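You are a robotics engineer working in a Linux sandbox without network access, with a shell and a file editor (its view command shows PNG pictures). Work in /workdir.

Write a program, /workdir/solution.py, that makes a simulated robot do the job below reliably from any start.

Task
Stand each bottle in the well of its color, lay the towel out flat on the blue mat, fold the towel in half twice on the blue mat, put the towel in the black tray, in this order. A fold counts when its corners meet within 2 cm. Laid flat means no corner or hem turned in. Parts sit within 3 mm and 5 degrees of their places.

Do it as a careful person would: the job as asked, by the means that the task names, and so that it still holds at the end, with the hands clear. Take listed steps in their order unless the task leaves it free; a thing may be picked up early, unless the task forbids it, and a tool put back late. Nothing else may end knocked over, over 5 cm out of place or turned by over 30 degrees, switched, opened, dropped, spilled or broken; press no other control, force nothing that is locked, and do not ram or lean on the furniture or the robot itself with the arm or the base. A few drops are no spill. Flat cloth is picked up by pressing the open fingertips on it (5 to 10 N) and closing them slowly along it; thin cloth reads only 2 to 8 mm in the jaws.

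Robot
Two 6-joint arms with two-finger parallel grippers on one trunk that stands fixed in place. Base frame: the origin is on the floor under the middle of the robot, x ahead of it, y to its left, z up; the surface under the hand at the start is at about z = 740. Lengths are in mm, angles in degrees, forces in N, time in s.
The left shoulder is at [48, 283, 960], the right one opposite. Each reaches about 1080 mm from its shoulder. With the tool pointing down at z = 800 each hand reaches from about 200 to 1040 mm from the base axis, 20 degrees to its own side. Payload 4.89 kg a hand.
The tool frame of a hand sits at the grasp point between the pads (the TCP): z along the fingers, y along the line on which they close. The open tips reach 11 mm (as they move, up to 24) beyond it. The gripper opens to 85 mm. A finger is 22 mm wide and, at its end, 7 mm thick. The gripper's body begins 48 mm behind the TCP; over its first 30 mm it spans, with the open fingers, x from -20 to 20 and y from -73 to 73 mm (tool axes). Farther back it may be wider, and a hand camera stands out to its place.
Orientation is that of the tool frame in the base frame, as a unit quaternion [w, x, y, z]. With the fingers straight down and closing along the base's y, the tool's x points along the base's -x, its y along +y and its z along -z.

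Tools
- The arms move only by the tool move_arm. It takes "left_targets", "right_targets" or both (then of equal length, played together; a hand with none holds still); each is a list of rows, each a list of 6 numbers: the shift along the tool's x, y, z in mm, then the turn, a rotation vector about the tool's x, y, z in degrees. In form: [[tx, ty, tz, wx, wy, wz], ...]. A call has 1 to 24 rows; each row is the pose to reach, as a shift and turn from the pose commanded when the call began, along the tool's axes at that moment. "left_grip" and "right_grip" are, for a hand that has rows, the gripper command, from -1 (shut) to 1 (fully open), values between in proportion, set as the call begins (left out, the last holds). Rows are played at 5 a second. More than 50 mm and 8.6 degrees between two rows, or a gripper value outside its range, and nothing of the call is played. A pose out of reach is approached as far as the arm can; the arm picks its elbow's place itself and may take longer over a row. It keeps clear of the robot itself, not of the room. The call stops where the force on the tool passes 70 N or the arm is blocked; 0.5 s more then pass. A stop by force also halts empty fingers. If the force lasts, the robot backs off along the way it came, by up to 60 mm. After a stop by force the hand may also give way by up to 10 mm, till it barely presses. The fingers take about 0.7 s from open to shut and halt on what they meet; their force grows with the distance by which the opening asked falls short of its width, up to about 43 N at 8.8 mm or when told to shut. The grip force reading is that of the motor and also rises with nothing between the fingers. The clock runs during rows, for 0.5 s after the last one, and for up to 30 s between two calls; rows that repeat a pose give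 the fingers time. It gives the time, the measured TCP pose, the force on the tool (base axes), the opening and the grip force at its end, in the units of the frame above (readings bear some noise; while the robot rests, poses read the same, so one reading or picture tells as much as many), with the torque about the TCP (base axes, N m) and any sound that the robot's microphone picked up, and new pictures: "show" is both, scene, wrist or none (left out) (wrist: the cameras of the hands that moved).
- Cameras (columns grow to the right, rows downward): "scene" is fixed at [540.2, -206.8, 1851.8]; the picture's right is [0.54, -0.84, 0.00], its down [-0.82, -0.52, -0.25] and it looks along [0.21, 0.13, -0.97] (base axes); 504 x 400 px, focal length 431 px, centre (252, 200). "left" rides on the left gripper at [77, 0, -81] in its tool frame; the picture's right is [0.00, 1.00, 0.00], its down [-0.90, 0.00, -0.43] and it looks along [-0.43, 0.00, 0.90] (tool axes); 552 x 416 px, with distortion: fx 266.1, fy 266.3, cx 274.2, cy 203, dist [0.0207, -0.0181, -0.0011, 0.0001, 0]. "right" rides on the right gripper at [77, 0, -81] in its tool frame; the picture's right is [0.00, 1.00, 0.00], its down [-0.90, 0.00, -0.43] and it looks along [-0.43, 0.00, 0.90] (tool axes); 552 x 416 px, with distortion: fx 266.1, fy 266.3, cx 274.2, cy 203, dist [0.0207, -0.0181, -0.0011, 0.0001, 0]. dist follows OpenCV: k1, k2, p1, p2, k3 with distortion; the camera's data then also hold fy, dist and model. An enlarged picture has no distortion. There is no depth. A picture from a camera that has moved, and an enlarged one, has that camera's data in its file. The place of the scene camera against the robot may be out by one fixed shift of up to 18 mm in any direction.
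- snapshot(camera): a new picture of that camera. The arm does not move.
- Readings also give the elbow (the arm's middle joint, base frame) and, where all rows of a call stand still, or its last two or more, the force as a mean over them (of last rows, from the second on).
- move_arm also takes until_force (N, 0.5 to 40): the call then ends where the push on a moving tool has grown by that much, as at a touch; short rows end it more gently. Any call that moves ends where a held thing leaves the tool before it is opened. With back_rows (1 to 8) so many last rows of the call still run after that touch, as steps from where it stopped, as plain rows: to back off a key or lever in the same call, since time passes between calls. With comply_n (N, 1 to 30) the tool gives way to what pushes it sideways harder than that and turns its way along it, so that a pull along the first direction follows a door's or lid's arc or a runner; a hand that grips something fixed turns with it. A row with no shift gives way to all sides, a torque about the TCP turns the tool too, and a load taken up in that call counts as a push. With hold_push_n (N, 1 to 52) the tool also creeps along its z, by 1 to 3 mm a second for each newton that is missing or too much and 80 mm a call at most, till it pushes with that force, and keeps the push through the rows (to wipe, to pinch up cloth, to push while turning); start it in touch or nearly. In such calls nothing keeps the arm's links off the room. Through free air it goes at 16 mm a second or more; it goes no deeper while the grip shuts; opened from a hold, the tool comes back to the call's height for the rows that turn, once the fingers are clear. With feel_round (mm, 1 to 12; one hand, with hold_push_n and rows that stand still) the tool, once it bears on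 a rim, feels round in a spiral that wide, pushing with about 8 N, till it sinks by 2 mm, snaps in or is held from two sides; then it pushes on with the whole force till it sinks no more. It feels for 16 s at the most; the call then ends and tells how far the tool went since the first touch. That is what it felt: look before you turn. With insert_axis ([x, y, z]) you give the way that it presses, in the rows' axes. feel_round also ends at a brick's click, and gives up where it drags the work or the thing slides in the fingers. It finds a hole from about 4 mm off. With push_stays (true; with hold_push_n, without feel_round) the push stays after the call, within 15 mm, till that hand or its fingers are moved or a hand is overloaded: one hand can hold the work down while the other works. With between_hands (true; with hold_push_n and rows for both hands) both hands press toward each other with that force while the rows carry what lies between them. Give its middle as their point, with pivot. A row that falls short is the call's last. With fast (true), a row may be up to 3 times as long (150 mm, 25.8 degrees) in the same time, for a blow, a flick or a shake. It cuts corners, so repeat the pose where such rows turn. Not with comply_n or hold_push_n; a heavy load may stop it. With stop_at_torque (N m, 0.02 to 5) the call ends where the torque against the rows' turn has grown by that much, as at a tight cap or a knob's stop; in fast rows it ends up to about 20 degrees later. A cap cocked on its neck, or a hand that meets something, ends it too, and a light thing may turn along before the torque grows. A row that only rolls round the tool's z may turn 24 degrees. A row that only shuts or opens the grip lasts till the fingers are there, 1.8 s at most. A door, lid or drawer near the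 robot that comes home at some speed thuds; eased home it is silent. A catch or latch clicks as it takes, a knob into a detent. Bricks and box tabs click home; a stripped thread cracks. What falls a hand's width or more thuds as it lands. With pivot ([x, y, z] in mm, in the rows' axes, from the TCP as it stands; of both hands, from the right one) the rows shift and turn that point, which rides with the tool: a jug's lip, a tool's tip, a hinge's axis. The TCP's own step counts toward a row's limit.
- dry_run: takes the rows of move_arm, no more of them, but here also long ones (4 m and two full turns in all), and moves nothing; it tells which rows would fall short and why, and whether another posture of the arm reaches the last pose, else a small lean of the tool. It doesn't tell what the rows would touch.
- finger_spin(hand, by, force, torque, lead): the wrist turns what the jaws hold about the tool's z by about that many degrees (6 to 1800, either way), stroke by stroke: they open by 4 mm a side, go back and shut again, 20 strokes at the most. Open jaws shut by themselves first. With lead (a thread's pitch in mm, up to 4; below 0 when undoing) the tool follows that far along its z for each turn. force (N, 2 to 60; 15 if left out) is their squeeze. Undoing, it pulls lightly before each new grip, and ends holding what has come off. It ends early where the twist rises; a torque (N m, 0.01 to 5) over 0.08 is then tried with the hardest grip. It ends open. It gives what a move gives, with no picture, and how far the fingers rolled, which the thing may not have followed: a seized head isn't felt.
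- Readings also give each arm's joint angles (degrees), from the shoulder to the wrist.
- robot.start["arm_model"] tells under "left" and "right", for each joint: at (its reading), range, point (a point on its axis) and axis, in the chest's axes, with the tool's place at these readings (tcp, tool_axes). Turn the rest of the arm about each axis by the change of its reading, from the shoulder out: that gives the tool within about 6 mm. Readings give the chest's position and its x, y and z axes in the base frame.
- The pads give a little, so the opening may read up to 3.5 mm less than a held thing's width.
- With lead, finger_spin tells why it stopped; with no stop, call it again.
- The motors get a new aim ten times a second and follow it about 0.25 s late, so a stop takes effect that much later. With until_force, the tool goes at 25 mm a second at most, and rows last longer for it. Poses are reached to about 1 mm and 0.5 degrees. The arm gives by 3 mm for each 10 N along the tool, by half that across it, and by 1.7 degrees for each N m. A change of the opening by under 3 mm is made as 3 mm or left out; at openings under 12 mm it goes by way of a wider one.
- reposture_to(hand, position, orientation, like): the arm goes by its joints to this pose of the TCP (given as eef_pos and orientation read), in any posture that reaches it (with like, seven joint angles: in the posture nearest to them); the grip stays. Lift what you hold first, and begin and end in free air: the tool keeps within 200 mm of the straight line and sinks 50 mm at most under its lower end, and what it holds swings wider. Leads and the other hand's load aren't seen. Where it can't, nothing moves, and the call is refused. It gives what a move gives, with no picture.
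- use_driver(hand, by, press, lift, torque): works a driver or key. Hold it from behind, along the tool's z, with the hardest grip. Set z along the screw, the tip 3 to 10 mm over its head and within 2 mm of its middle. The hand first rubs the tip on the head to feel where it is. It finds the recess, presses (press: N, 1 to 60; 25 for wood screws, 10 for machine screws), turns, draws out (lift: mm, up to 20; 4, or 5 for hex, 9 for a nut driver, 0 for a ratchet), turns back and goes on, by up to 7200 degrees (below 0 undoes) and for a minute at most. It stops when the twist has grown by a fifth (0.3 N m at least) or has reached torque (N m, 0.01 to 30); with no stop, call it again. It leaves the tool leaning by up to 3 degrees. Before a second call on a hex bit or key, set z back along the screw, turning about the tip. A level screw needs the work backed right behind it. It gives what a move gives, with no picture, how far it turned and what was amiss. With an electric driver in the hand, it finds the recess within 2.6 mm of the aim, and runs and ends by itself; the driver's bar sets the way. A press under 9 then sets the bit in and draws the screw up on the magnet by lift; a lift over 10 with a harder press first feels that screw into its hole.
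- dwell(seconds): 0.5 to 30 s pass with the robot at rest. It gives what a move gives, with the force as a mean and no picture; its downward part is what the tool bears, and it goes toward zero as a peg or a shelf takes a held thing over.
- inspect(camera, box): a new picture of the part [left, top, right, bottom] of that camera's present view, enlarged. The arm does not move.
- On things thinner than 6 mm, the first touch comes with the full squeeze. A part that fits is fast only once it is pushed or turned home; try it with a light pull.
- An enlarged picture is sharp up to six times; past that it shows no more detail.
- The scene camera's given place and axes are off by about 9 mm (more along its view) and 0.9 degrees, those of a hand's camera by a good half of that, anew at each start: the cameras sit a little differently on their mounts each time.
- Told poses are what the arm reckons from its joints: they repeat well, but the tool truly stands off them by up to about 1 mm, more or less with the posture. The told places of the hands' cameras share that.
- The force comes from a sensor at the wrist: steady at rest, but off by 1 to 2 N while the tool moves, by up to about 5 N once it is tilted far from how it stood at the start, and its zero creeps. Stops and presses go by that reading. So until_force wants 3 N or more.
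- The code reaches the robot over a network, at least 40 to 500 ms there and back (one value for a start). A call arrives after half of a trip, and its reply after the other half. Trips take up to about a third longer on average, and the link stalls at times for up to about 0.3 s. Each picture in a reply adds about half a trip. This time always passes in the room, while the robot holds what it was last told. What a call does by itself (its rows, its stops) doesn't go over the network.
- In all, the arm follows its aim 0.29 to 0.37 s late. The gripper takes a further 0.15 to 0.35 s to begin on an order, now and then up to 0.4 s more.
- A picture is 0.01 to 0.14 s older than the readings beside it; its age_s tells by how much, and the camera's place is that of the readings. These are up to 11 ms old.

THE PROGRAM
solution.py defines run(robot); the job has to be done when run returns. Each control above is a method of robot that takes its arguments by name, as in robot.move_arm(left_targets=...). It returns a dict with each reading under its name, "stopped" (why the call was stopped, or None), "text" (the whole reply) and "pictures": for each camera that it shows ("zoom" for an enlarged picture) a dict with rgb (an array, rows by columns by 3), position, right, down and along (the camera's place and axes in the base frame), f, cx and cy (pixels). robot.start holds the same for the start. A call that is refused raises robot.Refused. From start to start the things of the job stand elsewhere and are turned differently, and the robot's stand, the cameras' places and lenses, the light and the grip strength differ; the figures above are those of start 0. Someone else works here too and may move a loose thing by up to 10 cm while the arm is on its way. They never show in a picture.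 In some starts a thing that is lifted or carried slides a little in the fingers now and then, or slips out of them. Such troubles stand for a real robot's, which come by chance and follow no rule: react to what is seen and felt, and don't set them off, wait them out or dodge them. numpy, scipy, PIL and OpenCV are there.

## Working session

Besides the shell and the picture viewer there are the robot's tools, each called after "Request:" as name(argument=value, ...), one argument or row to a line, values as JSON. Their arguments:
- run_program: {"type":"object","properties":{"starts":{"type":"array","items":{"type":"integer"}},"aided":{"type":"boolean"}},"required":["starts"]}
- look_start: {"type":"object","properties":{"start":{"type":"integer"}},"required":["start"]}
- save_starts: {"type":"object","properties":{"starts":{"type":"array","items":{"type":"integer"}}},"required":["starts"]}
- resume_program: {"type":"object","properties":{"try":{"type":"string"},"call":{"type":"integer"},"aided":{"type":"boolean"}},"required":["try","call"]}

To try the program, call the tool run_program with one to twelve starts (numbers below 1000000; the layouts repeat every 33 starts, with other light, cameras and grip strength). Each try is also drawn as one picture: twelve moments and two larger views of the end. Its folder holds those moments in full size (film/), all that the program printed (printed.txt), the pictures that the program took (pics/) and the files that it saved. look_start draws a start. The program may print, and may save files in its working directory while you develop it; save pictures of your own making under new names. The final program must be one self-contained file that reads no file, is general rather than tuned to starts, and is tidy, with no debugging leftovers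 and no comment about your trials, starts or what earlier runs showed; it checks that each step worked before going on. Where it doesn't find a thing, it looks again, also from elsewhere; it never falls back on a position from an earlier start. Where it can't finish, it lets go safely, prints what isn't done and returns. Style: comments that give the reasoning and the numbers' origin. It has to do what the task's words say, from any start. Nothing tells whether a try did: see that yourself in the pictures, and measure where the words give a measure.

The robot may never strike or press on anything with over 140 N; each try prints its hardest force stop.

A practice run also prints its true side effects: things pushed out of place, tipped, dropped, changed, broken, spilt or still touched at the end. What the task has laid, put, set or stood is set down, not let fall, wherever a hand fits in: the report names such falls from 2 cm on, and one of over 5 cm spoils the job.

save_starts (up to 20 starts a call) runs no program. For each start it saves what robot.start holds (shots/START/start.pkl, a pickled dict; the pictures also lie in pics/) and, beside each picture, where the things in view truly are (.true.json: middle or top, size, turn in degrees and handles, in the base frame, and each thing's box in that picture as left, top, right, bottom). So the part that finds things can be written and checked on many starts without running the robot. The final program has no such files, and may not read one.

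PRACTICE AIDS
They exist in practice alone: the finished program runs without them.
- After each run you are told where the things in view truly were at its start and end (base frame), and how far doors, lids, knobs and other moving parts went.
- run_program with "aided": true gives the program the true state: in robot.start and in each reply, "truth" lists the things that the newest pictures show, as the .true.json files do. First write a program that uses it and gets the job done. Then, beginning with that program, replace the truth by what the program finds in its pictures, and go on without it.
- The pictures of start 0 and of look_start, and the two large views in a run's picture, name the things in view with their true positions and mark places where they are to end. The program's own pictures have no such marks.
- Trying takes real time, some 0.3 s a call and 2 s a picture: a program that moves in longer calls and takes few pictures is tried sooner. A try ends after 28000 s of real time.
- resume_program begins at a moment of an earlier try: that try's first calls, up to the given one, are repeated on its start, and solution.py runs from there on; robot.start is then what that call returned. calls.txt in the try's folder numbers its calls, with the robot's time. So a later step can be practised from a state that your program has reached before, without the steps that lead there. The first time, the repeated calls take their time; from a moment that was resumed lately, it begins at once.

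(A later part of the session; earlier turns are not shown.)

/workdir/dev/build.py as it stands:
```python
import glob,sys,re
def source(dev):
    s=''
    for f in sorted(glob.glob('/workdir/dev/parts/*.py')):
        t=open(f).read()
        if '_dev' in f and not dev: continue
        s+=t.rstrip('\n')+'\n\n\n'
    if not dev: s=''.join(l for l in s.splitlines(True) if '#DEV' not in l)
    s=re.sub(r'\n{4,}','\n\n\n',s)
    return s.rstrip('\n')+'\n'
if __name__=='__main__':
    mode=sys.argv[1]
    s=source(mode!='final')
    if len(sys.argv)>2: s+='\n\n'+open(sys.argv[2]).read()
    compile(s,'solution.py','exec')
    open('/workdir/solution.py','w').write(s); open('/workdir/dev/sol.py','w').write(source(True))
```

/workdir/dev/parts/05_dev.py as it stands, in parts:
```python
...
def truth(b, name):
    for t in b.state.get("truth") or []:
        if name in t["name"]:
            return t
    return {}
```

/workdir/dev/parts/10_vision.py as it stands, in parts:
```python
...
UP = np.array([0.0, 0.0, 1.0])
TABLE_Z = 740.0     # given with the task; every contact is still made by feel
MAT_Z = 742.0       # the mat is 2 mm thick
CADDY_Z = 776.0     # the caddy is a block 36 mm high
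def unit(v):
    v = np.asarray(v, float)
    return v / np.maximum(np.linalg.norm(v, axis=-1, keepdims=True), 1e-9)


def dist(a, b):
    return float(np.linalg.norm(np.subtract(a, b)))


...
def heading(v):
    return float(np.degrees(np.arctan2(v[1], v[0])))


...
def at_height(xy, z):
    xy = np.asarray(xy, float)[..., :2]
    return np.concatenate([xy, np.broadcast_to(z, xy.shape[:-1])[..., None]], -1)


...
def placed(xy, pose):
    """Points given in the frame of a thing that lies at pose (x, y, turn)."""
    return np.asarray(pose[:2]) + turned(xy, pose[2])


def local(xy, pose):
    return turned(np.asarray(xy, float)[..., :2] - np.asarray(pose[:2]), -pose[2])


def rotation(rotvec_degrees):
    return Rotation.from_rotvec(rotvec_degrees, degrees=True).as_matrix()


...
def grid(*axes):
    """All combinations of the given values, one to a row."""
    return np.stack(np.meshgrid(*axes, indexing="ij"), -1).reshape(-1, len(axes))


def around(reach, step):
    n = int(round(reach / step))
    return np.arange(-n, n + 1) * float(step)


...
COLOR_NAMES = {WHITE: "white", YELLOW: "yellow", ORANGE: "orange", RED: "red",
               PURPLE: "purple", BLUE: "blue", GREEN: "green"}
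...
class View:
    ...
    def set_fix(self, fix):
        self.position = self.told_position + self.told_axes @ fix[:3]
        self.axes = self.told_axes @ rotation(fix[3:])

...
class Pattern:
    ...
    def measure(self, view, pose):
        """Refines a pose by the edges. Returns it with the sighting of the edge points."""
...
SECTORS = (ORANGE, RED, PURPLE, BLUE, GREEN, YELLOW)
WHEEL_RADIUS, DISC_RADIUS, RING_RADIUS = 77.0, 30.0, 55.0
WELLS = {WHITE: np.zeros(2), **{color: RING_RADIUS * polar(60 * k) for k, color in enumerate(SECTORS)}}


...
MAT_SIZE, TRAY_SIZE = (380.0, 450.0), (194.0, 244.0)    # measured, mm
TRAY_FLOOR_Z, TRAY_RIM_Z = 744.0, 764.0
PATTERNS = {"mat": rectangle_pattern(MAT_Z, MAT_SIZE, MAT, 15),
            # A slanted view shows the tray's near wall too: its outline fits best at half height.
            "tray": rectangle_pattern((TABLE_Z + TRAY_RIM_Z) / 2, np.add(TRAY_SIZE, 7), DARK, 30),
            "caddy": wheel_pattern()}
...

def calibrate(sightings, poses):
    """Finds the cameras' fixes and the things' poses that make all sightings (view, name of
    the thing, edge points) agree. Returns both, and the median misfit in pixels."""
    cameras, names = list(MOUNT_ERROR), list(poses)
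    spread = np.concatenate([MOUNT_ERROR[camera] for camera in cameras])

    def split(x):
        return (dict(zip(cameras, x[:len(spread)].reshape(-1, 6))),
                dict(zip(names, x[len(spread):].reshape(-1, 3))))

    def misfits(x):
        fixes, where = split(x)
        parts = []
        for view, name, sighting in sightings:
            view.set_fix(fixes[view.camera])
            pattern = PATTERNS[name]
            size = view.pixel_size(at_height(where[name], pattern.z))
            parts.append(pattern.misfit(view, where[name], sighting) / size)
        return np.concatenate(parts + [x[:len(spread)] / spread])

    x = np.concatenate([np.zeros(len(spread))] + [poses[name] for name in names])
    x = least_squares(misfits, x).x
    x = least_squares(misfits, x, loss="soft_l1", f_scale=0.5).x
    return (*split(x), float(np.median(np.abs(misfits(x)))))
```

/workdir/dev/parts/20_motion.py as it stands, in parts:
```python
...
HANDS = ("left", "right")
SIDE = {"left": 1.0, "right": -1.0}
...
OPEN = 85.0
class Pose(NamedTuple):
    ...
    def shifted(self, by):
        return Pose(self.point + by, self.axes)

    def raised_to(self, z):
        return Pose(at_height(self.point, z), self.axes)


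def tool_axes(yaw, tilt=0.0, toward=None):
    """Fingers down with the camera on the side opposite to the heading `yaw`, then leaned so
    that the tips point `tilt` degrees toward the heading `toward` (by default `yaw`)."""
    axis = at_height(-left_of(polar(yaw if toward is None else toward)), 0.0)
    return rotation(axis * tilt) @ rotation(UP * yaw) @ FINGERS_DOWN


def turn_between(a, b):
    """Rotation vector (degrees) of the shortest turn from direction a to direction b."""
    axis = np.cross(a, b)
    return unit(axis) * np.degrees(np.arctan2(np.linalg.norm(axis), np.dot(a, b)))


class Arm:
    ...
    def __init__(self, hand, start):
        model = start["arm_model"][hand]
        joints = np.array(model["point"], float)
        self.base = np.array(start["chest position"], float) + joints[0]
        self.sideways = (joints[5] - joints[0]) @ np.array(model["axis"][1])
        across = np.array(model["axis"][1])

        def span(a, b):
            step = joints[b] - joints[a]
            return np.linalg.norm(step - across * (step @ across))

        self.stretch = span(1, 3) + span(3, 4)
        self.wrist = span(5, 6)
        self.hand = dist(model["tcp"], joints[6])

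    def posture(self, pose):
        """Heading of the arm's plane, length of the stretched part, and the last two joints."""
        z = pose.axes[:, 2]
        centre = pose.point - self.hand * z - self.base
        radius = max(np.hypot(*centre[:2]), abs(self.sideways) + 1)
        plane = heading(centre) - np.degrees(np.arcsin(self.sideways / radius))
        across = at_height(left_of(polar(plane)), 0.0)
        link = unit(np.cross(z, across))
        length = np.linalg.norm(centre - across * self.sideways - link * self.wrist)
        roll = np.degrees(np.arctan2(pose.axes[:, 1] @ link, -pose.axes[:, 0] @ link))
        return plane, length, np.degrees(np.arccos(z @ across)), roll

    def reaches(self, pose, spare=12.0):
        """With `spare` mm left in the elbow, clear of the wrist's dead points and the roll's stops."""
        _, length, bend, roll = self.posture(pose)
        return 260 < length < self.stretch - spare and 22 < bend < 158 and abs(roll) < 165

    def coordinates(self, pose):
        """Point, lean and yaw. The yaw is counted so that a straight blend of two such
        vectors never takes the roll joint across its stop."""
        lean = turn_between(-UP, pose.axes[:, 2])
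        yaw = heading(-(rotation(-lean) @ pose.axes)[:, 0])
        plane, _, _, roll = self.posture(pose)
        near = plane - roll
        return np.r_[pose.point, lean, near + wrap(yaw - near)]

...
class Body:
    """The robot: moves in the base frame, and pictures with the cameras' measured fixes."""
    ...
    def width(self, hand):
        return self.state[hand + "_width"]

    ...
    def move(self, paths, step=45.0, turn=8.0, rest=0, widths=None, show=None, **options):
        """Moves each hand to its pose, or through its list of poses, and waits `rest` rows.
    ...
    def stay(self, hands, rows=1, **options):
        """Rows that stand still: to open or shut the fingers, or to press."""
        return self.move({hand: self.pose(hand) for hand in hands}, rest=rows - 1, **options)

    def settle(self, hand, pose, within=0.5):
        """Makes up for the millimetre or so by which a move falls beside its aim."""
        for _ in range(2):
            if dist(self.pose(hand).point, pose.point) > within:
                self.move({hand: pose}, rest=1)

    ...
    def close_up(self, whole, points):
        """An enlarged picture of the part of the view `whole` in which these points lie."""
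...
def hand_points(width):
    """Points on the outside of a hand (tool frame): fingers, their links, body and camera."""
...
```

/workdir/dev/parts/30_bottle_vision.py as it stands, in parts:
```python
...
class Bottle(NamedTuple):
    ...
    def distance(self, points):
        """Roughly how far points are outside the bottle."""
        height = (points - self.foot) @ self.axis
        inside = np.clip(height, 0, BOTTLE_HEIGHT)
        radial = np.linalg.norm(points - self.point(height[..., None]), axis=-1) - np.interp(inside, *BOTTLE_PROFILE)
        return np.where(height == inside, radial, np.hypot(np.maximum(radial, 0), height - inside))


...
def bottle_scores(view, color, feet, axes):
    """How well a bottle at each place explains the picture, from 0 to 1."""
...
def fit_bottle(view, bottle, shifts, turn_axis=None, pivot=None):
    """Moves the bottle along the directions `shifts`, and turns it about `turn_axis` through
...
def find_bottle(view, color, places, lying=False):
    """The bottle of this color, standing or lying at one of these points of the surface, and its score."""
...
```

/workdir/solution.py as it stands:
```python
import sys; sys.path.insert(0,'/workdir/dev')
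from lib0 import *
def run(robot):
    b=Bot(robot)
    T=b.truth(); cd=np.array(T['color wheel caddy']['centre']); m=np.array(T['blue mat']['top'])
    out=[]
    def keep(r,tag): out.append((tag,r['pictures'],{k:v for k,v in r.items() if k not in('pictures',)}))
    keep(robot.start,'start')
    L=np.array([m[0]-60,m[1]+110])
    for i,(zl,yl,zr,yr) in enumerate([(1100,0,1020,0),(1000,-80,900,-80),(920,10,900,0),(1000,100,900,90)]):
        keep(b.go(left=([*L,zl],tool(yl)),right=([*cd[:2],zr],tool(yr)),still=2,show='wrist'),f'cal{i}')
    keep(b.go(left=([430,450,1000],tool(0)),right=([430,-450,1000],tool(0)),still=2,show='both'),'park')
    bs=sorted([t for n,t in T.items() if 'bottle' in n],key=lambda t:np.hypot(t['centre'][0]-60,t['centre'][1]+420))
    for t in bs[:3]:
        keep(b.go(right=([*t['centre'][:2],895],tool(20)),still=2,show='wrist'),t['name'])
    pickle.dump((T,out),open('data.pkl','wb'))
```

```bash
cd /workdir/dev && python3 - <<'EOF'
s=open('parts/20_motion.py').read()
old=s[s.index('        joints = np.array(model["point"], float)'):s.index("    def posture(self")]
new='''        joints, axes = np.array(model["point"], float), np.array(model["axis"], float)
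        self.base = np.array(start["chest position"], float) + joints[0]
        self.sideways = (joints[5] - joints[0]) @ axes[1]       # of the wrist from the arm's plane
        self.stretch = sum(np.linalg.norm(np.cross(joints[b] - joints[a], axes[1])) for a, b in ((1, 3), (3, 4)))
        self.wrist = abs((joints[6] - joints[5]) @ axes[5])
        self.hand = abs((model["tcp"] - joints[5]) @ axes[6])

'''
s=s.replace(old,new)
s=s.replace('''    def coordinates(self, pose):''','''    def nearest(self, pose):
        """The pose, drawn in toward the shoulder as far as it takes to reach it."""
        inward = at_height(unit((self.base - pose.point)[:2]), 0.0)
        return pose.shifted(inward * max(0.0, 1.1 * (self.posture(pose)[1] - self.stretch + 25)))

    def coordinates(self, pose):''')
open('parts/20_motion.py','w').write(s)
EOF
cat > parts/40_bench.py <<'EOF'
# ---------------------------------------------------------------- the work place

class GiveUp(Exception):
    """A step cannot be finished; the text says why."""


class Bench:
    """Where the mat, the caddy, the tray and the bottles are, and moves that keep clear of them."""

    TRAVEL_Z = 955.0    # a carried bottle then passes 25 mm over the tips of the others

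    def __init__(self, body):
        self.body = body
        self.poses = {}
        self.bottles = {}

    # ---- getting about

    def route(self, hand, goal, height):
        """Up to `height`, across, and down to the goal."""
        arm, here = self.body.arms[hand], self.body.pose(hand)
        return [arm.nearest(here.raised_to(max(here.point[2], height))) if here.point[2] < height - 1 else here,
                arm.nearest(goal.raised_to(height)) if goal.point[2] < height - 1 else goal, goal]

    def travel(self, goals, height=TRAVEL_Z, **options):
        return self.body.move({hand: self.route(hand, goal, height) for hand, goal in goals.items()}, **options)

    @staticmethod
    def rest_pose(hand):
        """Beside the trunk, where the arm hides nothing of the table from the scene camera."""
        return Pose(np.array([470.0, 520.0 * SIDE[hand], 1000.0]), tool_axes(0))

    def park(self, hands=HANDS, **options):
        away = {hand: self.rest_pose(hand) for hand in hands
                if dist(self.body.pose(hand).point, self.rest_pose(hand).point) > 20}
        if away:
            self.travel(away, **options)

    def look_from(self, spots, **options):
        """Pictures from the hands' cameras, the fingers pointing down at (x, y, z, yaw)."""
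        goals = {hand: self.body.arms[hand].nearest(Pose(np.array(spot[:3], float), tool_axes(spot[3])))
                 for hand, spot in spots.items()}
        self.travel(goals, height=900.0, rest=2, show="wrist", widths=dict.fromkeys(spots, OPEN), **options)
        return {hand: self.body.view(hand) for hand in spots}

    def inside(self, name, size, points, margin=0.0):
        return (np.abs(local(points, self.poses[name])) < np.array(size) / 2 + margin).all(-1)

    def surface_z(self, points):
        """Height of what a thing would lie on."""
        z = np.where(self.inside("mat", MAT_SIZE, points), MAT_Z, TABLE_Z)
        return np.where(self.inside("tray", TRAY_SIZE, points), TRAY_FLOOR_Z, z)

    def clearance(self, points, skip=None):
        """Least distance of the points from the bottles (but one), the caddy and the far side,
        where the instruction card leans back from about 30 mm behind the mat."""
        gaps = [bottle.distance(points).min() for color, bottle in self.bottles.items() if color != skip]
        beyond = np.c_[np.abs(local(points, self.poses["caddy"])) - CADDY_SIZE / 2, points[:, 2] - CADDY_Z]
        gaps.append(beyond.max(1).min())
        far = self.poses["mat"][0] + MAT_SIZE[0] / 2 + 30
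        gaps.append((far + 0.25 * (points[:, 2] - TABLE_Z) - points[:, 0]).min())
        return min(gaps)

    # ---- the mat, the caddy and the tray

    def search(self, name, view, reach=None):
        """Finds a flat thing in a view, anywhere or near its last place: pose, score and sighting."""
        pattern = PATTERNS[name]
        step, turn = {"mat": (15, 6), "tray": (15, 10), "caddy": (12, 20)}[name]
        if reach is None:
            centres = grid(np.arange(600, 1040, step), np.arange(-750, 750, step))
            turns = np.arange(-90, pattern.period - 90, turn)
        else:
            centres = self.poses[name][:2] + grid(*[around(reach, step / 2)] * 2)
            turns = self.poses[name][2] + around(reach / 4, turn / 2) * (name != "mat")
        pose, score = pattern.search(view, centres, np.unique(turns))
        pose, sighting = pattern.measure(view, pose)
        return pose, score, sighting

    def find(self, name):
        """Looks for a flat thing with the scene camera and then from the hands, till it is found."""
        for hand, y in ((None, 0), ("right", -380), ("right", -80), ("left", 250), (None, 0)):
            if hand is None:
                self.park(rest=2, show="scene")
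                view = self.body.view("scene")
            else:
                self.park([other for other in HANDS if other != hand])
                view = self.look_from({hand: (780, y, 1080, 0)})[hand]
            pose, score, sighting = self.search(name, view)
            log("find", name, pose, score)  #DEV
            if score > 0.55:
                self.poses[name] = pose
                return view, name, sighting
        raise GiveUp(f"the {name} was not found")

    def survey(self):
        """Finds everything, and measures how the cameras sit: the wells leave a bottle about
        1 mm of play, while the cameras' given places are some 5 mm off. Seen from several
        sides and heights, the caddy and the mat only stay put with the right correction."""
        sightings = [self.find("mat"), self.find("caddy")]
        (mat_x, mat_y, _), (caddy_x, caddy_y, _) = self.poses["mat"], self.poses["caddy"]
        overhead = []
        for left, right in (((1080, 0), (1020, 0)), ((1000, -80), (910, -80)),
                            ((930, 10), (910, 0)), ((1000, 90), (910, 80))):
            views = self.look_from({"left": (mat_x - 60, max(mat_y + 110, caddy_y + 400), *left),
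                                    "right": (caddy_x, caddy_y, *right)})
            overhead += views.values()
            for hand, name in (("left", "mat"), ("right", "caddy"), ("right", "mat")):
                _, score, sighting = self.search(name, views[hand], reach=45)
                if score > 0.35 and len(sighting[0]) > 25:
                    sightings.append((views[hand], name, sighting))
        self.calibrate(sightings)
        for view in overhead:
            view.set_fix(self.body.fixes[view.camera])
        self.find_bottles(COLOR_NAMES, overhead)

    def calibrate(self, sightings):
        """Fits the cameras' fixes. A sighting that fits badly (of a thing that was moved in
        between, say) is left out and the fit repeated."""
        poses = {name: self.poses[name] for name in ("mat", "caddy")}
        while True:
            fixes, found, misfits = fit_cameras(sightings, poses)
            log("calibrate", fixes, found, np.array(misfits) * 10)  #DEV
            if max(misfits) < 1.0 or len(sightings) <= 6:
                break
            sightings.pop(int(np.argmax(misfits)))
        self.body.fixes = fixes
        self.poses.update(found)

    def check_caddy(self, view):
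        """Measures the caddy anew in a near view. False if it does not show there."""
        pattern = PATTERNS["caddy"]
        pose, sighting = pattern.measure(view, self.poses["caddy"])
        if pattern.scores(view, pose[None])[0] < 0.4:
            pose, score, sighting = self.search("caddy", view, reach=120)
            if score < 0.4:
                return False
        log("caddy", pose, len(sighting[0]), pattern.scores(view, pose[None])[0], truth(self.body, "caddy"))  #DEV
        if len(sighting[0]) >= 40:
            self.move_caddy(pose)
        return True

    def move_caddy(self, pose):
        """Notes the caddy's new place; the bottles that stand in it go along."""
        for color, bottle in self.bottles.items():
            if self.in_well(bottle):
                self.bottles[color] = bottle._replace(foot=at_height(placed(WELLS[color], pose), bottle.foot[2]))
        self.poses["caddy"] = pose

    # ---- the bottles

    def well(self, color):
        return at_height(placed(WELLS[color], self.poses["caddy"]), WELL_FLOOR_Z)

    def in_well(self, bottle):
        return bottle.upright and dist(bottle.foot, self.well(bottle.color)) < 6

    def free_places(self, centre=None, reach=130):
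        """Points of the table's top, outside the caddy, where a bottle could be."""
        if centre is None:
            xy = grid(np.arange(560, self.poses["mat"][0] + 260, 5), np.arange(-780, 780, 5))
        else:
            xy = centre[:2] + grid(*[around(reach, 4)] * 2)
        xy = xy[~self.inside("caddy", CADDY_SIZE, xy, 8)]
        return at_height(xy, self.surface_z(xy))

    def find_bottles(self, colors, views):
        """Finds bottles anywhere on the table. In one slanted view a standing bottle looks much
        like a lying one, so each candidate is judged by the three views that show it best."""
        places = self.free_places()
        for color in colors:
            found = [find_bottle(view, color, places, lying) for view in views for lying in (False, True)]
            best, best_score = None, 0.5
            for bottle, own_score in found:
                if own_score > 0.5:
                    scores = sorted(bottle_scores(view, color, bottle.foot[None], bottle.axis[None])[0] for view in views)
                    score = 0.9 * np.mean(scores[-3:]) + 0.1 * own_score
                    if score > best_score:
                        best, best_score = bottle, score
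            log("bottle", COLOR_NAMES[color], best, best_score)  #DEV
            self.bottles.pop(color, None)
            if best is not None:
                self.bottles[color] = best

    def recount_bottles(self):
        """Looks over the whole table for the bottles that are not in their wells."""
        colors = [c for c in COLOR_NAMES if c not in self.bottles or not self.in_well(self.bottles[c])]
        mat_x, mat_y, _ = self.poses["mat"]
        self.park(rest=2, show="scene")
        whole = self.body.view("scene")
        views = [self.body.close_up(whole, at_height(grid([560, 1080], [mat_y - 500, mat_y + 350]), TABLE_Z))]
        for shift in (0, 1):
            views += self.look_from({"left": (mat_x - 110 + 90 * shift, mat_y + 240 - 100 * shift, 1060, -30 * shift),
                                     "right": (mat_x - 20 - 90 * shift, mat_y - 200 - 100 * shift, 1060, 30 - 30 * shift)}).values()
            self.find_bottles(colors, views) if shift else None
        self.park(["left"])
EOF
python3 - <<'EOF'
s=open('/workdir/dev/parts/40_bench.py').read()
s=s.replace("            self.find_bottles(colors, views) if shift else None\n","        self.find_bottles(colors, views)\n")
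open('/workdir/dev/parts/40_bench.py','w').write(s)
s=open('/workdir/dev/parts/10_vision.py').read()
s=s.replace('def calibrate(sightings, poses):','def fit_cameras(sightings, poses):').replace("Returns both, and the median misfit in pixels.","Returns both, and each sighting's median misfit in pixels.")
s=s.replace("""        return np.concatenate(parts + [x[:len(spread)] / spread])

    x = np.concatenate([np.zeros(len(spread))] + [poses[name] for name in names])
    x = least_squares(misfits, x).x
    x = least_squares(misfits, x, loss="soft_l1", f_scale=0.5).x
    return (*split(x), float(np.median(np.abs(misfits(x)))))""","""        return parts

    def residuals(x):
        return np.concatenate(misfits(x) + [x[:len(spread)] / spread])

    x = np.concatenate([np.zeros(len(spread))] + [poses[name] for name in names])
    x = least_squares(residuals, x).x
    x = least_squares(residuals, x, loss="soft_l1", f_scale=0.5).x
    return (*split(x), [np.median(np.abs(part)) if len(part) else 0.0 for part in misfits(x)])""")
s=s.replace("WHEEL_RADIUS, DISC_RADIUS, RING_RADIUS = 77.0, 30.0, 55.0","WHEEL_RADIUS, DISC_RADIUS, RING_RADIUS = 77.0, 30.0, 55.0\nCADDY_SIZE = np.array([170.0, 156.0])\nWELL_FLOOR_Z = 746.0")
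open('/workdir/dev/parts/10_vision.py','w').write(s)
EOF
cat > parts/50_bottles.py <<'EOF'
# ---------------------------------------------------------------- step 1: the bottles

class BottleSorter:
    """Stands each bottle in its well. The right hand fills the caddy; a bottle that it cannot
    take there in one go (too far off, or lying) is first stood on a free spot of the mat."""

    GRIP_HEIGHT = 72.0      # the pads then hold the body's top 18 mm, and the nozzle clears the palm
    GRIP_HEIGHT_LYING = 52.0
    APPROACH_WIDTH = 52.0   # 9 mm of room on either side of the bottle
    RELEASE_WIDTH = 44.0    # enough to let go between the bottles in the caddy
    ROOM = 4.0              # least gap between the hand and anything else

    def __init__(self, bench):
        self.bench, self.body = bench, bench.body

    def run(self):
        """Takes the bottles in the order of the instruction card. Returns the colors left over."""
        tries = dict.fromkeys(COLOR_NAMES, 0)
        while True:
            waiting = [color for color in COLOR_NAMES if not self.is_home(color)]
            open_ones = [color for color in waiting if tries[color] < 7]
            if not open_ones:
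                return waiting
            color = min(open_ones, key=lambda c: tries[c] // 3)     # a hard one waits for more room
            tries[color] += 1
            log("== bottle", COLOR_NAMES[color], tries[color])  #DEV
            if color not in self.bench.bottles or not self.advance(self.bench.bottles[color]):
                self.bench.recount_bottles()

    def is_home(self, color):
        return color in self.bench.bottles and self.bench.in_well(self.bench.bottles[color])

    # ---- planning

    def room(self, hand, pose, width, color):
        """Gap round the hand at this pose; negative if it does not fit or cannot get there."""
        arm = self.body.arms[hand]
        if not (arm.reaches(pose) and arm.reaches(self.hover(pose))):
            return -1.0
        points = pose.point + hand_points(width) @ pose.axes.T
        if points[:, 2].min() < MAT_Z + 1:
            return -1.0
        return self.bench.clearance(points, skip=color)

    @staticmethod
    def hover(pose):
        """80 mm back, where the fingertips are above the nozzles and the camera sees the bottle."""
        return pose.shifted(35 * UP - 45 * pose.axes[:, 2])

    def grasp_pose(self, bottle, yaw, tilt):
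        """The fingers always close level and across the bottle; the hand leans about that line."""
        if bottle.upright:
            return Pose(bottle.point(self.GRIP_HEIGHT), tool_axes(yaw, tilt))
        axes = tool_axes(heading(bottle.axis) + yaw, tilt, heading(-bottle.axis))
        return Pose(bottle.point(self.GRIP_HEIGHT_LYING) - 14 * axes[:, 2], axes)

    def grasps(self, bottle):
        """The ways to take a bottle, best first: hand, yaw and tilt."""
        if bottle.upright:
            ways = grid(np.arange(0, 360, 10), [0, 15, -15, 25, -25, 35, -35, 45, -45])
        else:       # leaning toward its bottom, so that a quarter turn stands it up
            ways = grid([0, 180], [30, 38, 45, 52, 60])
        found = []
        for hand in HANDS:
            for yaw, tilt in ways:
                pose = self.grasp_pose(bottle, yaw, tilt)
                room = self.room(hand, pose, self.APPROACH_WIDTH, bottle.color)
                if room > self.ROOM:
                    lean = abs(tilt) if bottle.upright else abs(tilt - 45)
                    roll = abs(self.body.arms[hand].posture(pose)[3])
                    found.append((lean + 20 * (hand == "left") + 3 * max(0, 14 - room) + 0.04 * roll, hand, yaw, tilt))
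        return [way[1:] for way in sorted(found)]

    def standing_pose(self, hand, grasp, bottle, foot):
        """The best pose in which the hand stands the bottle, as held in `grasp`, on `foot`; or None."""
        upright = rotation(turn_between(bottle.axis, UP))
        best, best_cost = None, np.inf
        for turn in np.arange(-180, 180, 5):
            matrix = rotation(UP * turn) @ upright
            pose = Pose(foot + matrix @ (grasp.point - bottle.foot), matrix @ grasp.axes)
            room = self.room(hand, pose, self.RELEASE_WIDTH, bottle.color)
            if room > 1:
                rolls = [self.body.arms[hand].coordinates(p)[6] for p in (grasp, pose)]
                cost = 6 * max(0, 12 - room) + 0.05 * abs(rolls[1] - rolls[0])
                if cost < best_cost:
                    best, best_cost = pose, cost
        return best

    def free_spots(self, bottle):
        """Spots on the mat, nearest first, from which the right hand can take a bottle straight down."""
        spots = at_height(placed(grid(around(140, 35), around(175, 35)), self.bench.poses["mat"]), MAT_Z)
        spots = [spot for spot in spots if self.bench.clearance(spot[None] + UP * 20, bottle.color) > 55
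                 and self.body.arms["right"].reaches(Pose(spot + UP * 150, tool_axes(0)), spare=40)]
        return sorted(spots, key=lambda spot: dist(spot, bottle.foot))

    def plan(self, bottle):
        """Hand, yaw, tilt and the spot on the mat to take it to (None: straight to its well)."""
        ways = self.grasps(bottle)
        for hand, yaw, tilt in ways[:12]:
            grasp = self.grasp_pose(bottle, yaw, tilt)
            if hand == "right" and bottle.upright and abs(tilt) <= 15 \
                    and self.standing_pose(hand, grasp, bottle, self.bench.well(bottle.color)):
                return hand, yaw, tilt, None
        for hand, yaw, tilt in ways[:6]:
            for spot in self.free_spots(bottle)[:25]:
                if self.standing_pose(hand, self.grasp_pose(bottle, yaw, tilt), bottle, spot):
                    return hand, yaw, tilt, spot
        return None

    # ---- doing

    def advance(self, bottle):
        """One pick and place. False if afterwards it is not known where the bottle is."""
        plan = self.plan(bottle)
        log("plan", plan)  #DEV
        if plan is None:
            return False
        hand, yaw, tilt, spot = plan
        self.bench.park([other for other in HANDS if other != hand])
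        self.bench.travel({hand: self.hover(self.grasp_pose(bottle, yaw, tilt))}, height=900.0,
                          widths={hand: self.APPROACH_WIDTH}, rest=2, show="wrist")
        seen = self.look_again(self.body.view(hand), bottle)
        if seen is None:
            return False
        grasp = self.grasp_pose(seen, yaw, tilt)
        if dist(seen.foot, bottle.foot) > 10 or self.room(hand, grasp, self.APPROACH_WIDTH, seen.color) < 1:
            return True     # things have moved: plan anew
        held = self.take(hand, seen, grasp)
        return held is not None and self.stand(hand, held, spot)

    def look_again(self, view, bottle):
        """Measures the bottle from near by, and notes where its neighbours are now."""
        bench = self.bench
        places = bench.free_places(bottle.foot, 200)
        for color, other in list(bench.bottles.items()):
            if color != bottle.color and other.upright and not bench.in_well(other):
                found, score = find_bottle(view, color, places)
                if score > 0.8:
                    bench.bottles[color] = found
        for reach, least in ((12, 0.45), (130, 0.7)):
            found, score = find_bottle(view, bottle.color, bench.free_places(bottle.foot, reach), not bottle.upright)
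            log("seen", found, score, truth(self.body, COLOR_NAMES[bottle.color] + " sq"))  #DEV
            if score > least:
                bench.bottles[bottle.color] = found
                return found
        return None

    def holds(self, hand):
        """The pads give, so a 34 mm body reads 30.5 to 34 mm."""
        return 28 < self.body.width(hand) < 38

    def take(self, hand, bottle, grasp):
        """Grips the bottle. Returns it in the tool's frame, or None with the hand clear again."""
        body = self.body
        if not body.move({hand: [self.hover(grasp), grasp]}, step=20, rest=1):
            body.settle(hand, grasp, within=1.0)
            body.stay([hand], widths={hand: 20.0})
        if not self.holds(hand):
            self.let_go(hand, self.APPROACH_WIDTH)
            return None
        point, axes = body.pose(hand)
        centred = np.array([1.0, 0.0, 1.0])     # the closing fingers centre it between them
        return Bottle(bottle.color, (bottle.foot - point) @ axes * centred, unit(bottle.axis @ axes * centred))

    def let_go(self, hand, width, **options):
        self.body.stay([hand], widths={hand: width})
        self.body.move({hand: self.hover(self.body.pose(hand))}, step=25, **options)

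    def carried(self, hand, held):
        point, axes = self.body.pose(hand)
        return Bottle(held.color, point + axes @ held.foot, axes @ held.axis)

    def check_hold(self, hand, held, view):
        """Measures how the bottle sits between the pads now: it may have slid or swung there."""
        point, axes = self.body.pose(hand)
        before = self.carried(hand, held)
        slides, swings = grid(np.arange(-6, 25, 3), np.arange(-24, 25, 3)).T
        turns = Rotation.from_rotvec(swings[:, None] * axes[:, 1], degrees=True)
        feet = point + turns.apply(before.point(-slides[:, None]) - point)
        directions = turns.apply(before.axis)
        scores = bottle_scores(view, held.color, feet, directions) - 0.003 * (np.abs(slides) + np.abs(swings))
        guess = Bottle(held.color, feet[scores.argmax()], directions[scores.argmax()])
        fits = [fit_bottle(view, start, [start.axis], axes[:, 1], point) for start in (before, guess)]
        bottle, outline = max(fits, key=lambda fit: fit[1])
        now = Bottle(held.color, (bottle.foot - point) @ axes, bottle.axis @ axes)
        log("in hand", held.foot, held.axis * 57.3, "->", now.foot, now.axis * 57.3, [f[1] for f in fits], truth(self.body, COLOR_NAMES[held.color] + " sq"))  #DEV
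        return now if outline > 0.4 and dist(now.foot, held.foot) > 2.0 else held

    def stand(self, hand, held, spot):
        """Carries the bottle to its well, or to `spot`, and stands it there."""
        body, bench, color = self.body, self.bench, held.color
        bench.bottles.pop(color)
        rim = CADDY_Z if spot is None else MAT_Z
        for _ in range(4):
            target = bench.well(color) if spot is None else spot
            pose = self.standing_pose(hand, body.pose(hand), self.carried(hand, held), target)
            if pose is None:
                break
            above = pose.shifted(UP * (rim + 30 - target[2]))
            high = dist(body.pose(hand).point[:2], above.point[:2]) > 12
            bench.travel({hand: above}, height=Bench.TRAVEL_Z if high else 0.0, rest=2, show="wrist")
            if not self.holds(hand):
                return False
            view = body.view(hand)
            held = self.check_hold(hand, held, view)
            if spot is None:
                if not bench.check_caddy(view):
                    break
                target = bench.well(color)
            if dist(self.carried(hand, held).foot[:2], target[:2]) < 12:
                if self.lower(hand, held, target, rim):
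                    return self.release(hand, held, target)
                if not self.holds(hand):
                    return False
        return spot is None and self.put_back(hand, held)

    def put_back(self, hand, held):
        """The well was not to be had: stands the bottle on the mat, and finds the caddy anew."""
        bottle = self.carried(hand, held)
        for spot in self.free_spots(bottle):
            if self.standing_pose(hand, self.body.pose(hand), bottle, spot):
                self.bench.bottles[held.color] = bottle
                done = self.stand(hand, held, spot)
                old = self.bench.poses["caddy"]
                self.bench.find("caddy")
                new, self.bench.poses["caddy"] = self.bench.poses["caddy"], old
                self.bench.move_caddy(new)
                return done
        return False

    def lower(self, hand, held, target, rim):
        """Lowers the bottle till it stands on `target`. False, and lifted again, if it sticks."""
        body = self.body
        bottle, grasp = self.carried(hand, held), body.pose(hand)
        upright = rotation(turn_between(bottle.axis, UP))
        final = Pose(target + upright @ (grasp.point - bottle.foot), upright @ grasp.axes)
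        entry = final.shifted(UP * (rim + 5 - target[2]))
        body.move({hand: [entry.shifted(UP * 12), entry]}, step=12, rest=1)
        body.settle(hand, entry)
        body.move({hand: final.shifted(-6 * UP)}, step=4, until_force=5.0)

        def height():
            return self.carried(hand, held).foot[2] - target[2]

        if height() > 8 and rim > target[2] and self.holds(hand):
            # It sits on the rim: feel round for the well, then go on down.
            body.stay([hand], hold_push_n=10.0, feel_round=4.0, insert_axis=[float(c) for c in -held.axis])
            if height() < rim - target[2] - 3:
                body.move({hand: body.pose(hand).shifted(-(height() + 6) * UP)}, step=4, until_force=6.0)
        log("lowered to", self.carried(hand, held).foot, truth(self.body, COLOR_NAMES[held.color] + " sq"))  #DEV
        if height() < 8 and self.holds(hand):
            return True
        body.move({hand: body.pose(hand).raised_to(entry.point[2] + 25)}, step=15)
        return False

    def release(self, hand, held, target):
        """Lets go, and looks whether the bottle stands where it should."""
        self.let_go(hand, self.RELEASE_WIDTH, rest=2, show="wrist")
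        view = self.body.view(hand)
        bottle, score = find_bottle(view, held.color, target + at_height(grid(*[around(8, 2)] * 2), 0.0))
        log("released", bottle, score, target, truth(self.body, COLOR_NAMES[held.color] + " sq"))  #DEV
        if score < 0.3:
            return False
        self.bench.bottles[held.color] = Bottle(held.color, target, UP) if dist(bottle.foot, target) < 6 else bottle
        return True
EOF
cat > r_bottles.py <<'EOF'
def run(robot):
    body = Body(robot); bench = Bench(body)
    bench.survey()
    left = BottleSorter(bench).run()
    bench.park(rest=2, show="scene")
    _pickle.dump(dict(fixes=body.fixes, poses=bench.poses, bottles={c: tuple(b) for c, b in bench.bottles.items()}, arm_model=robot.start["arm_model"]), open("bench.pkl", "wb"))
    print("left over", left, body.state["clock"], _time.time() - _T0)
EOF
python3 build.py dev r_bottles.py
```

```text
(no output)
```

Request:
run_program(
  starts=[0],
  aided=true,
)

```text
start 0: the program crashed; ended at 23 s after 5 calls; force stops 0; side effects: none; picture: runs/006_start0/film.png
truly, at the start (base frame, mm): color wheel caddy middle [679.0, -420.0, 758.0], turned 174.0 degrees; white squeeze bottle middle [763.0, 25.0, 798.0], turned 161.0 degrees; red squeeze bottle middle [891.0, -103.0, 798.0], turned -124.0 degrees; orange squeeze bottle middle [690.0, -121.0, 798.0], turned 110.0 degrees; yellow squeeze bottle middle [929.0, 96.0, 798.0], turned 71.0 degrees; green squeeze bottle middle [799.0, 85.0, 798.0], turned 108.0 degrees; blue squeeze bottle middle [785.0, -202.0, 798.0], turned -51.0 degrees; purple squeeze bottle middle [769.0, -78.0, 798.0], turned 33.0 degrees; towel middle [829.0, 377.0, 761.0], its own corners [[791.0,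 335.0, 741.0], [929.0, 346.0, 754.0], [869.0, 404.0, 753.0], [686.0, 426.0, 741.0]], 27% lying open; blue mat top [815.0, -15.0, 742.0], turned -90.0 degrees; linen tray top [910.0, -429.0, 744.0], turned -101.0 degrees
truly, at the end (base frame, mm): color wheel caddy middle [679.0, -420.0, 758.0], turned 174.0 degrees; white squeeze bottle middle [763.0, 25.0, 798.0], turned 161.0 degrees; red squeeze bottle middle [891.0, -103.0, 798.0], turned -124.0 degrees; orange squeeze bottle middle [690.0, -121.0, 798.0], turned 110.0 degrees; yellow squeeze bottle middle [929.0, 96.0, 798.0], turned 71.0 degrees; green squeeze bottle middle [799.0, 85.0, 798.0], turned 108.0 degrees; blue squeeze bottle middle [785.0, -202.0, 798.0], turned -51.0 degrees; purple squeeze bottle middle [769.0, -78.0, 798.0], turned 33.0 degrees; towel middle [829.0, 377.0, 761.0], its own corners [[791.0, 335.0, 741.0], [929.0, 346.0, 754.0], [869.0, 404.0, 753.0], [686.0, 426.0, 741.0]], 27% lying open; blue mat top [815.0, -15.0, 742.0], turned -90.0 degrees; linen tray top [910.0, -429.0, 744.0], turned -101.0 degrees; black tray middle [910.0, -429.0, 752.0], turned -101.0 degrees
Traceback (most recent call last):
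  File "solution.py", line 1138, in run
    bench.survey()
    ~~~~~~~~~~~~^^
  File "solution.py", line 785, in survey
    self.find_bottles(COLOR_NAMES, overhead)
    ~~~~~~~~~~~~~~~~~^^^^^^^^^^^^^^^^^^^^^^^
  File "solution.py", line 840, in find_bottles
    places = self.free_places()
  File "solution.py", line 835, in free_places
    return at_height(xy, self.surface_z(xy))
                         ~~~~~~~~~~~~~~^^^^
  File "solution.py", line 722, in surface_z
    return np.where(self.inside("tray", TRAY_SIZE, points), TRAY_FLOOR_Z, z)
                    ~~~~~~~~~~~^^^^^^^^^^^^^^^^^^^^^^^^^^^
  File "solution.py", line 717, in inside
    return (np.abs(local(points, self.poses[name])) < np.array(size) / 2 + margin).all(-1)
                                 ~~~~~~~~~~^^^^^^
KeyError: 'tray'
```

```bash
cd /workdir/dev && python3 - <<'EOF'
s=open('parts/40_bench.py').read()
s=s.replace("""        for view in overhead:
            view.set_fix(self.body.fixes[view.camera])
""","""        for view in overhead + [tray_view]:
            view.set_fix(self.body.fixes[view.camera])
        self.poses["tray"] = self.search("tray", tray_view, reach=60)[0]
""").replace("""        (mat_x, mat_y, _), (caddy_x""","""        tray_view = self.find("tray")[0]
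        (mat_x, mat_y, _), (caddy_x""")
open('parts/40_bench.py','w').write(s)
EOF
python3 build.py dev r_bottles.py; wc parts/*
```

```text
    6    18   147 parts/00_head.py
   40   149  1271 parts/05_dev.py
  315  1793 14389 parts/10_vision.py
  184  1101  9171 parts/20_motion.py
  115   727  5845 parts/30_bottle_vision.py
  198  1121 10134 parts/40_bench.py
  265  1558 14011 parts/50_bottles.py
 1123  6467 54968 total
```

Request:
run_program(
  starts=[0],
  aided=true,
)

```text
start 0: the program ran to its end; ended at 562 s after 178 calls; force stops 0; side effects: none; picture: runs/007_start0/film.png
truly, at the start (base frame, mm): color wheel caddy middle [679.0, -420.0, 758.0], turned 174.0 degrees; white squeeze bottle middle [763.0, 25.0, 798.0], turned 161.0 degrees; red squeeze bottle middle [891.0, -103.0, 798.0], turned -124.0 degrees; orange squeeze bottle middle [690.0, -121.0, 798.0], turned 110.0 degrees; yellow squeeze bottle middle [929.0, 96.0, 798.0], turned 71.0 degrees; green squeeze bottle middle [799.0, 85.0, 798.0], turned 108.0 degrees; blue squeeze bottle middle [785.0, -202.0, 798.0], turned -51.0 degrees; purple squeeze bottle middle [769.0, -78.0, 798.0], turned 33.0 degrees; towel middle [829.0, 377.0, 761.0], its own corners [[791.0, 335.0, 741.0], [929.0, 346.0, 754.0], [869.0, 404.0, 753.0], [686.0, 426.0, 741.0]], 27% lying open; blue mat top [815.0, -15.0, 742.0], turned -90.0 degrees; linen tray top [910.0, -429.0, 744.0], turned -101.0 degrees
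truly, at the end (base frame, mm): color wheel caddy middle [679.0, -420.0, 758.0], turned 174.0 degrees; white squeeze bottle middle [680.0, -420.0, 804.0], turned 158.0 degrees; red squeeze bottle middle [648.0, -464.0, 804.0], turned -158.0 degrees; orange squeeze bottle middle [625.0, -415.0, 804.0], turned 110.0 degrees; yellow squeeze bottle middle [658.0, -370.0, 804.0], turned 154.0 degrees; green squeeze bottle middle [712.0, -376.0, 804.0], turned 151.0 degrees; blue squeeze bottle middle [733.0, -425.0, 804.0], turned -51.0 degrees; purple squeeze bottle middle [702.0, -470.0, 804.0], turned 33.0 degrees; towel middle [829.0, 377.0, 761.0], its own corners [[791.0, 335.0, 741.0], [929.0, 346.0, 754.0], [869.0, 404.0, 753.0], [686.0, 426.0, 741.0]], 27% lying open; blue mat top [815.0, -15.0, 742.0], turned -90.0 degrees; linen tray top [910.0, -429.0, 744.0], turned -101.0 degrees
left over [5, 9] 562.1 826.2435059547424
```

```bash
cd /workdir; R=$(ls -d runs/* | tail -1); cut -c1-330 $R/log.txt | head -60
```

```text
  [3.5s/4] L[ 469.8  520.1 1000.2] e[-0.2  0.1  0.2] F[ 0.   0.2 -0.3] w85.3 R[ 470.5 -520.  1000.1] e[0.5 0.  0.1] F[-0.1  0.5  0.3] w85.3  
  view 1 scene
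find mat [818.2   1.    0.4] 1.0
  view 2 scene
find caddy [ 683.1 -408.6  174.3] 0.9666666666666667
  view 3 scene
find tray [ 918.6 -417.3  -10.1] 1.0
  [9.5s/12] L[ 758.8  112.3 1079.8] e[ 0.6  1.3 -0.2] F[-0.2  1.1 -0.3] w85.3 R[ 682.9 -407.6 1019.6] e[-0.2  1.  -0.4] F[-0.2  0.2  0.2] w85.3 {'left_grip': 1.0, 'right_grip': 1.0} 
  view 4 left
  view 5 right
  [13.9s/18] L[ 758.7  110.9 1000.7] e[ 0.5 -0.1  0.7] F[0.1 0.7 0. ] w85.3 R[ 683.3 -408.6  910.4] e[ 0.2 -0.   0.4] F[0.  0.  0.5] w85.3 {'left_grip': 1.0, 'right_grip': 1.0} 
  view 6 left
  view 7 right
  [18.7s/24] L[757.8 110.3 930.3] e[-0.4 -0.7  0.3] F[-0.4  0.2  0.3] w85.3 R[ 683.2 -408.6  910.3] e[ 0.1 -0.   0.3] F[-0.2 -0.1  0.4] w85.3 {'left_grip': 1.0, 'right_grip': 1.0} 
  view 8 left
  view 9 right
  [23.4s/29] L[758.6 111.2 999.6] e[ 0.4  0.2 -0.4] F[-0.5  0.7 -0.7] w85.3 R[ 682.9 -408.8  909.7] e[-0.2 -0.2 -0.3] F[0.3 0.8 0.5] w85.3 {'left_grip': 1.0, 'right_grip': 1.0} 
  view 10 left
  view 11 right
calibrate {'left': array([ 2.4,  2.5,  0.4, -0. , -0.1, -0.8]), 'right': array([-0.5, -1.6,  3.7,  0.1, -0.1,  0.2]), 'scene': array([14. ,  2.1,  6.8, -0.4, -0.2,  0.3])} {'mat': array([814.1, -14.3,  -0. ]), 'caddy': array([ 679.1, -420.1,  174.2])} [0.6 1.1 0.8 1.7 1.8 1.  2.1 2.4 1.4 1.7 1.6]
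bottle white Bottle(color=5, foot=array([762.5,  25.2, 742. ]), axis=array([0., 0., 1.])) 0.9999999999999999
bottle yellow Bottle(color=8, foot=array([929.4,  97. , 742. ]), axis=array([0., 0., 1.])) 0.9999999999999999
bottle orange Bottle(color=7, foot=array([ 688.5, -120.8,  742. ]), axis=array([0., 0., 1.])) 0.9079999999999999
bottle red Bottle(color=6, foot=array([ 890.5, -102.9,  742. ]), axis=array([0., 0., 1.])) 0.9999999999999999
bottle purple Bottle(color=11, foot=array([767.7, -77.9, 742. ]), axis=array([0., 0., 1.])) 0.9279999999999999
bottle blue Bottle(color=10, foot=array([ 784.5, -200.9,  742. ]), axis=array([0., 0., 1.])) 0.9599999999999999
bottle green Bottle(color=9, foot=array([799.1,  85.2, 742. ]), axis=array([0., 0., 1.])) 0.9599999999999999
== bottle white 1
plan ('right', np.int64(20), np.int64(0), None)
  [30.2s/37] L[468.4 519.1 998.7] e[-1.6 -0.9 -1.3] F[-0.2  0.5 -0.9] w85.3  
  [34.8s/43] R[760.9  25.4 894. ] e[-1.6  0.2  0. ] F[-0.4  0.   0.3] w52.5 {'right_grip': 0.22} 
  view 12 right
seen Bottle(color=5, foot=array([762.8,  24.7, 742. ]), axis=array([0., 0., 1.])) 0.9999999999999999 {'name': 'white squeeze bottle', 'centre': [763.0, 25.0, 798.0], 'size': [34.0, 34.0, 112.0], 'yaw': 161.0, 'tilt': 0, 'foot_top_z': [742.0, 854.0]}
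  [37.4s/45] R[763.2  24.4 814. ] e[ 0.4 -0.3  0. ] F[-0.2  0.2  0.5] w51.9  
  [39.0s/48] R[763.1  24.3 814.2] e[-0.1 -0.1  0.2] F[-0.1 -0.1  1. ] w33.1 {'right_grip': -0.53} 
  [44.0s/56] R[ 678.2 -419.8  878.7] e[-1.1  0.3  0.5] F[ 0.   0.1 -0.2] w33.1  
  view 13 right
in hand [-0.1  0.  72.2] [  0.2   0.  -57.3] -> [ 0.1 -0.  72.1] [  0.   -0.  -57.3] [0.5846153846153846, 0.5846153846153846] {'name': 'white squeeze bottle', 'centre': [678.0, -420.0, 862.0], 'size': [34.0, 34.0, 112.0], 'yaw': 158.0, 'tilt': 0, 'foot_top_z': [806.0, 918.0]}
caddy [ 679.2 -420.3  174.1] 152 0.8666666666666667 {'name': 'color wheel caddy', 'centre': [679.0, -420.0, 758.0], 'size': [170.0, 156.0, 36.0], 'yaw': 174.0, 'tilt': 0, 'foot_top_z': [740.0, 776.0]}
  [46.2s/60] R[ 679.  -420.1  852.9] e[-0.4  0.2 -0.3] F[-0.1  0.6 -0.5] w33.1  
  [47.6s/62] R[ 679.2 -420.   853.7] e[-0.2  0.3  0.5] F[-0.2  0.4 -0.6] w33.1  
  [49.0s/64] R[ 679.6 -421.1  853.4] e[ 0.2 -0.8  0.2] F[-0.2  0.2 -0.3] w33.1  
  [51.9s/70] R[ 679.5 -420.3  820.6] e[ 0.1 -0.   8.4] F[0.1 0.  1.8] w33.1 {'until_force': 5.0} ["stopped in row 11 (right hand): the force on the tool changed by as much as was asked; the commanded pose now lies on the row's line, as far along as the tool got"]
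lowered to [ 679.6 -421.   748.4] {'name': 'white squeeze bottle', 'centre': [680.0, -420.0, 804.0], 'size': [34.0, 34.0, 112.0], 'yaw': 158.0, 'tilt': 0, 'foot_top_z': [748.0, 860.0]}
  [53.5s/72] R[ 679.5 -420.3  820.6] e[0. 0. 0.] F[-0.4  0.   0.7] w44.1 {'right_grip': 0.04} 
  [55.9s/75] R[ 679.7 -420.   900.6] e[ 0.2 -0.2  0. ] F[-0.4 -0.1  0.1] w44.1  
  view 14 right
released Bottle(color=5, foot=array([ 667. , -414.8,  746. ]), axis=array([0., 0., 1.])) 0.8211538461538461 [ 679.2 -420.3  746. ] {'name': 'white squeeze bottle', 'centre': [680.0, -421.0, 804.0], 'size': [34.0, 34.0, 112.0], 'yaw': 158.0, 'tilt': 0, 'foot_top_z': [748.0, 860.0]}
== bottle white 2
plan ('right', np.int64(350), np.int64(0), None)
  [59.6s/80] R[ 666.7 -415.   898.4] e[-0.3 -0.2  0.4] F[-0.2 -0.1  0.3] w51.9 {'right_grip': 0.22} 
  view 15 right
seen None 0.0 {'name': 'white squeeze bottle', 'centre': [680.0, -421.0, 804.0], 'size': [34.0, 34.0, 112.0], 'yaw': 158.0, 'tilt': 0, 'foot_top_z': [748.0, 860.0]}
seen Bottle(color=5, foot=array([ 574.4, -330.1,  740. ]), axis=array([0., 0., 1.])) 0.28159999999999996 {'name': 'white squeeze bottle', 'centre': [680.0, -421.0, 804.0], 'size': [34.0, 34.0, 112.0], 'yaw': 158.0, 'tilt': 0, 'foot_top_z': [748.0, 860.0]}
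  [63.2s/84] R[ 471.  -519.9  999.6] e[ 1.   0.1 -0.4] F[0.3 0.5 0.3] w51.9  
  view 16 scene
  view 17 scene
  [68.3s/91] L[ 703.3  224.6 1059.3] e[-0.8 -1.1 -0.7] F[0.1 0.9 0.4] w85.3 R[ 792.6 -214.  1059.9] e[-1.5  0.3 -0.1] F[-0.3  0.2  0.4] w84.7 {'left_grip': 1.0, 'right_grip': 1.0} 
  view 18 left
  view 19 right
```

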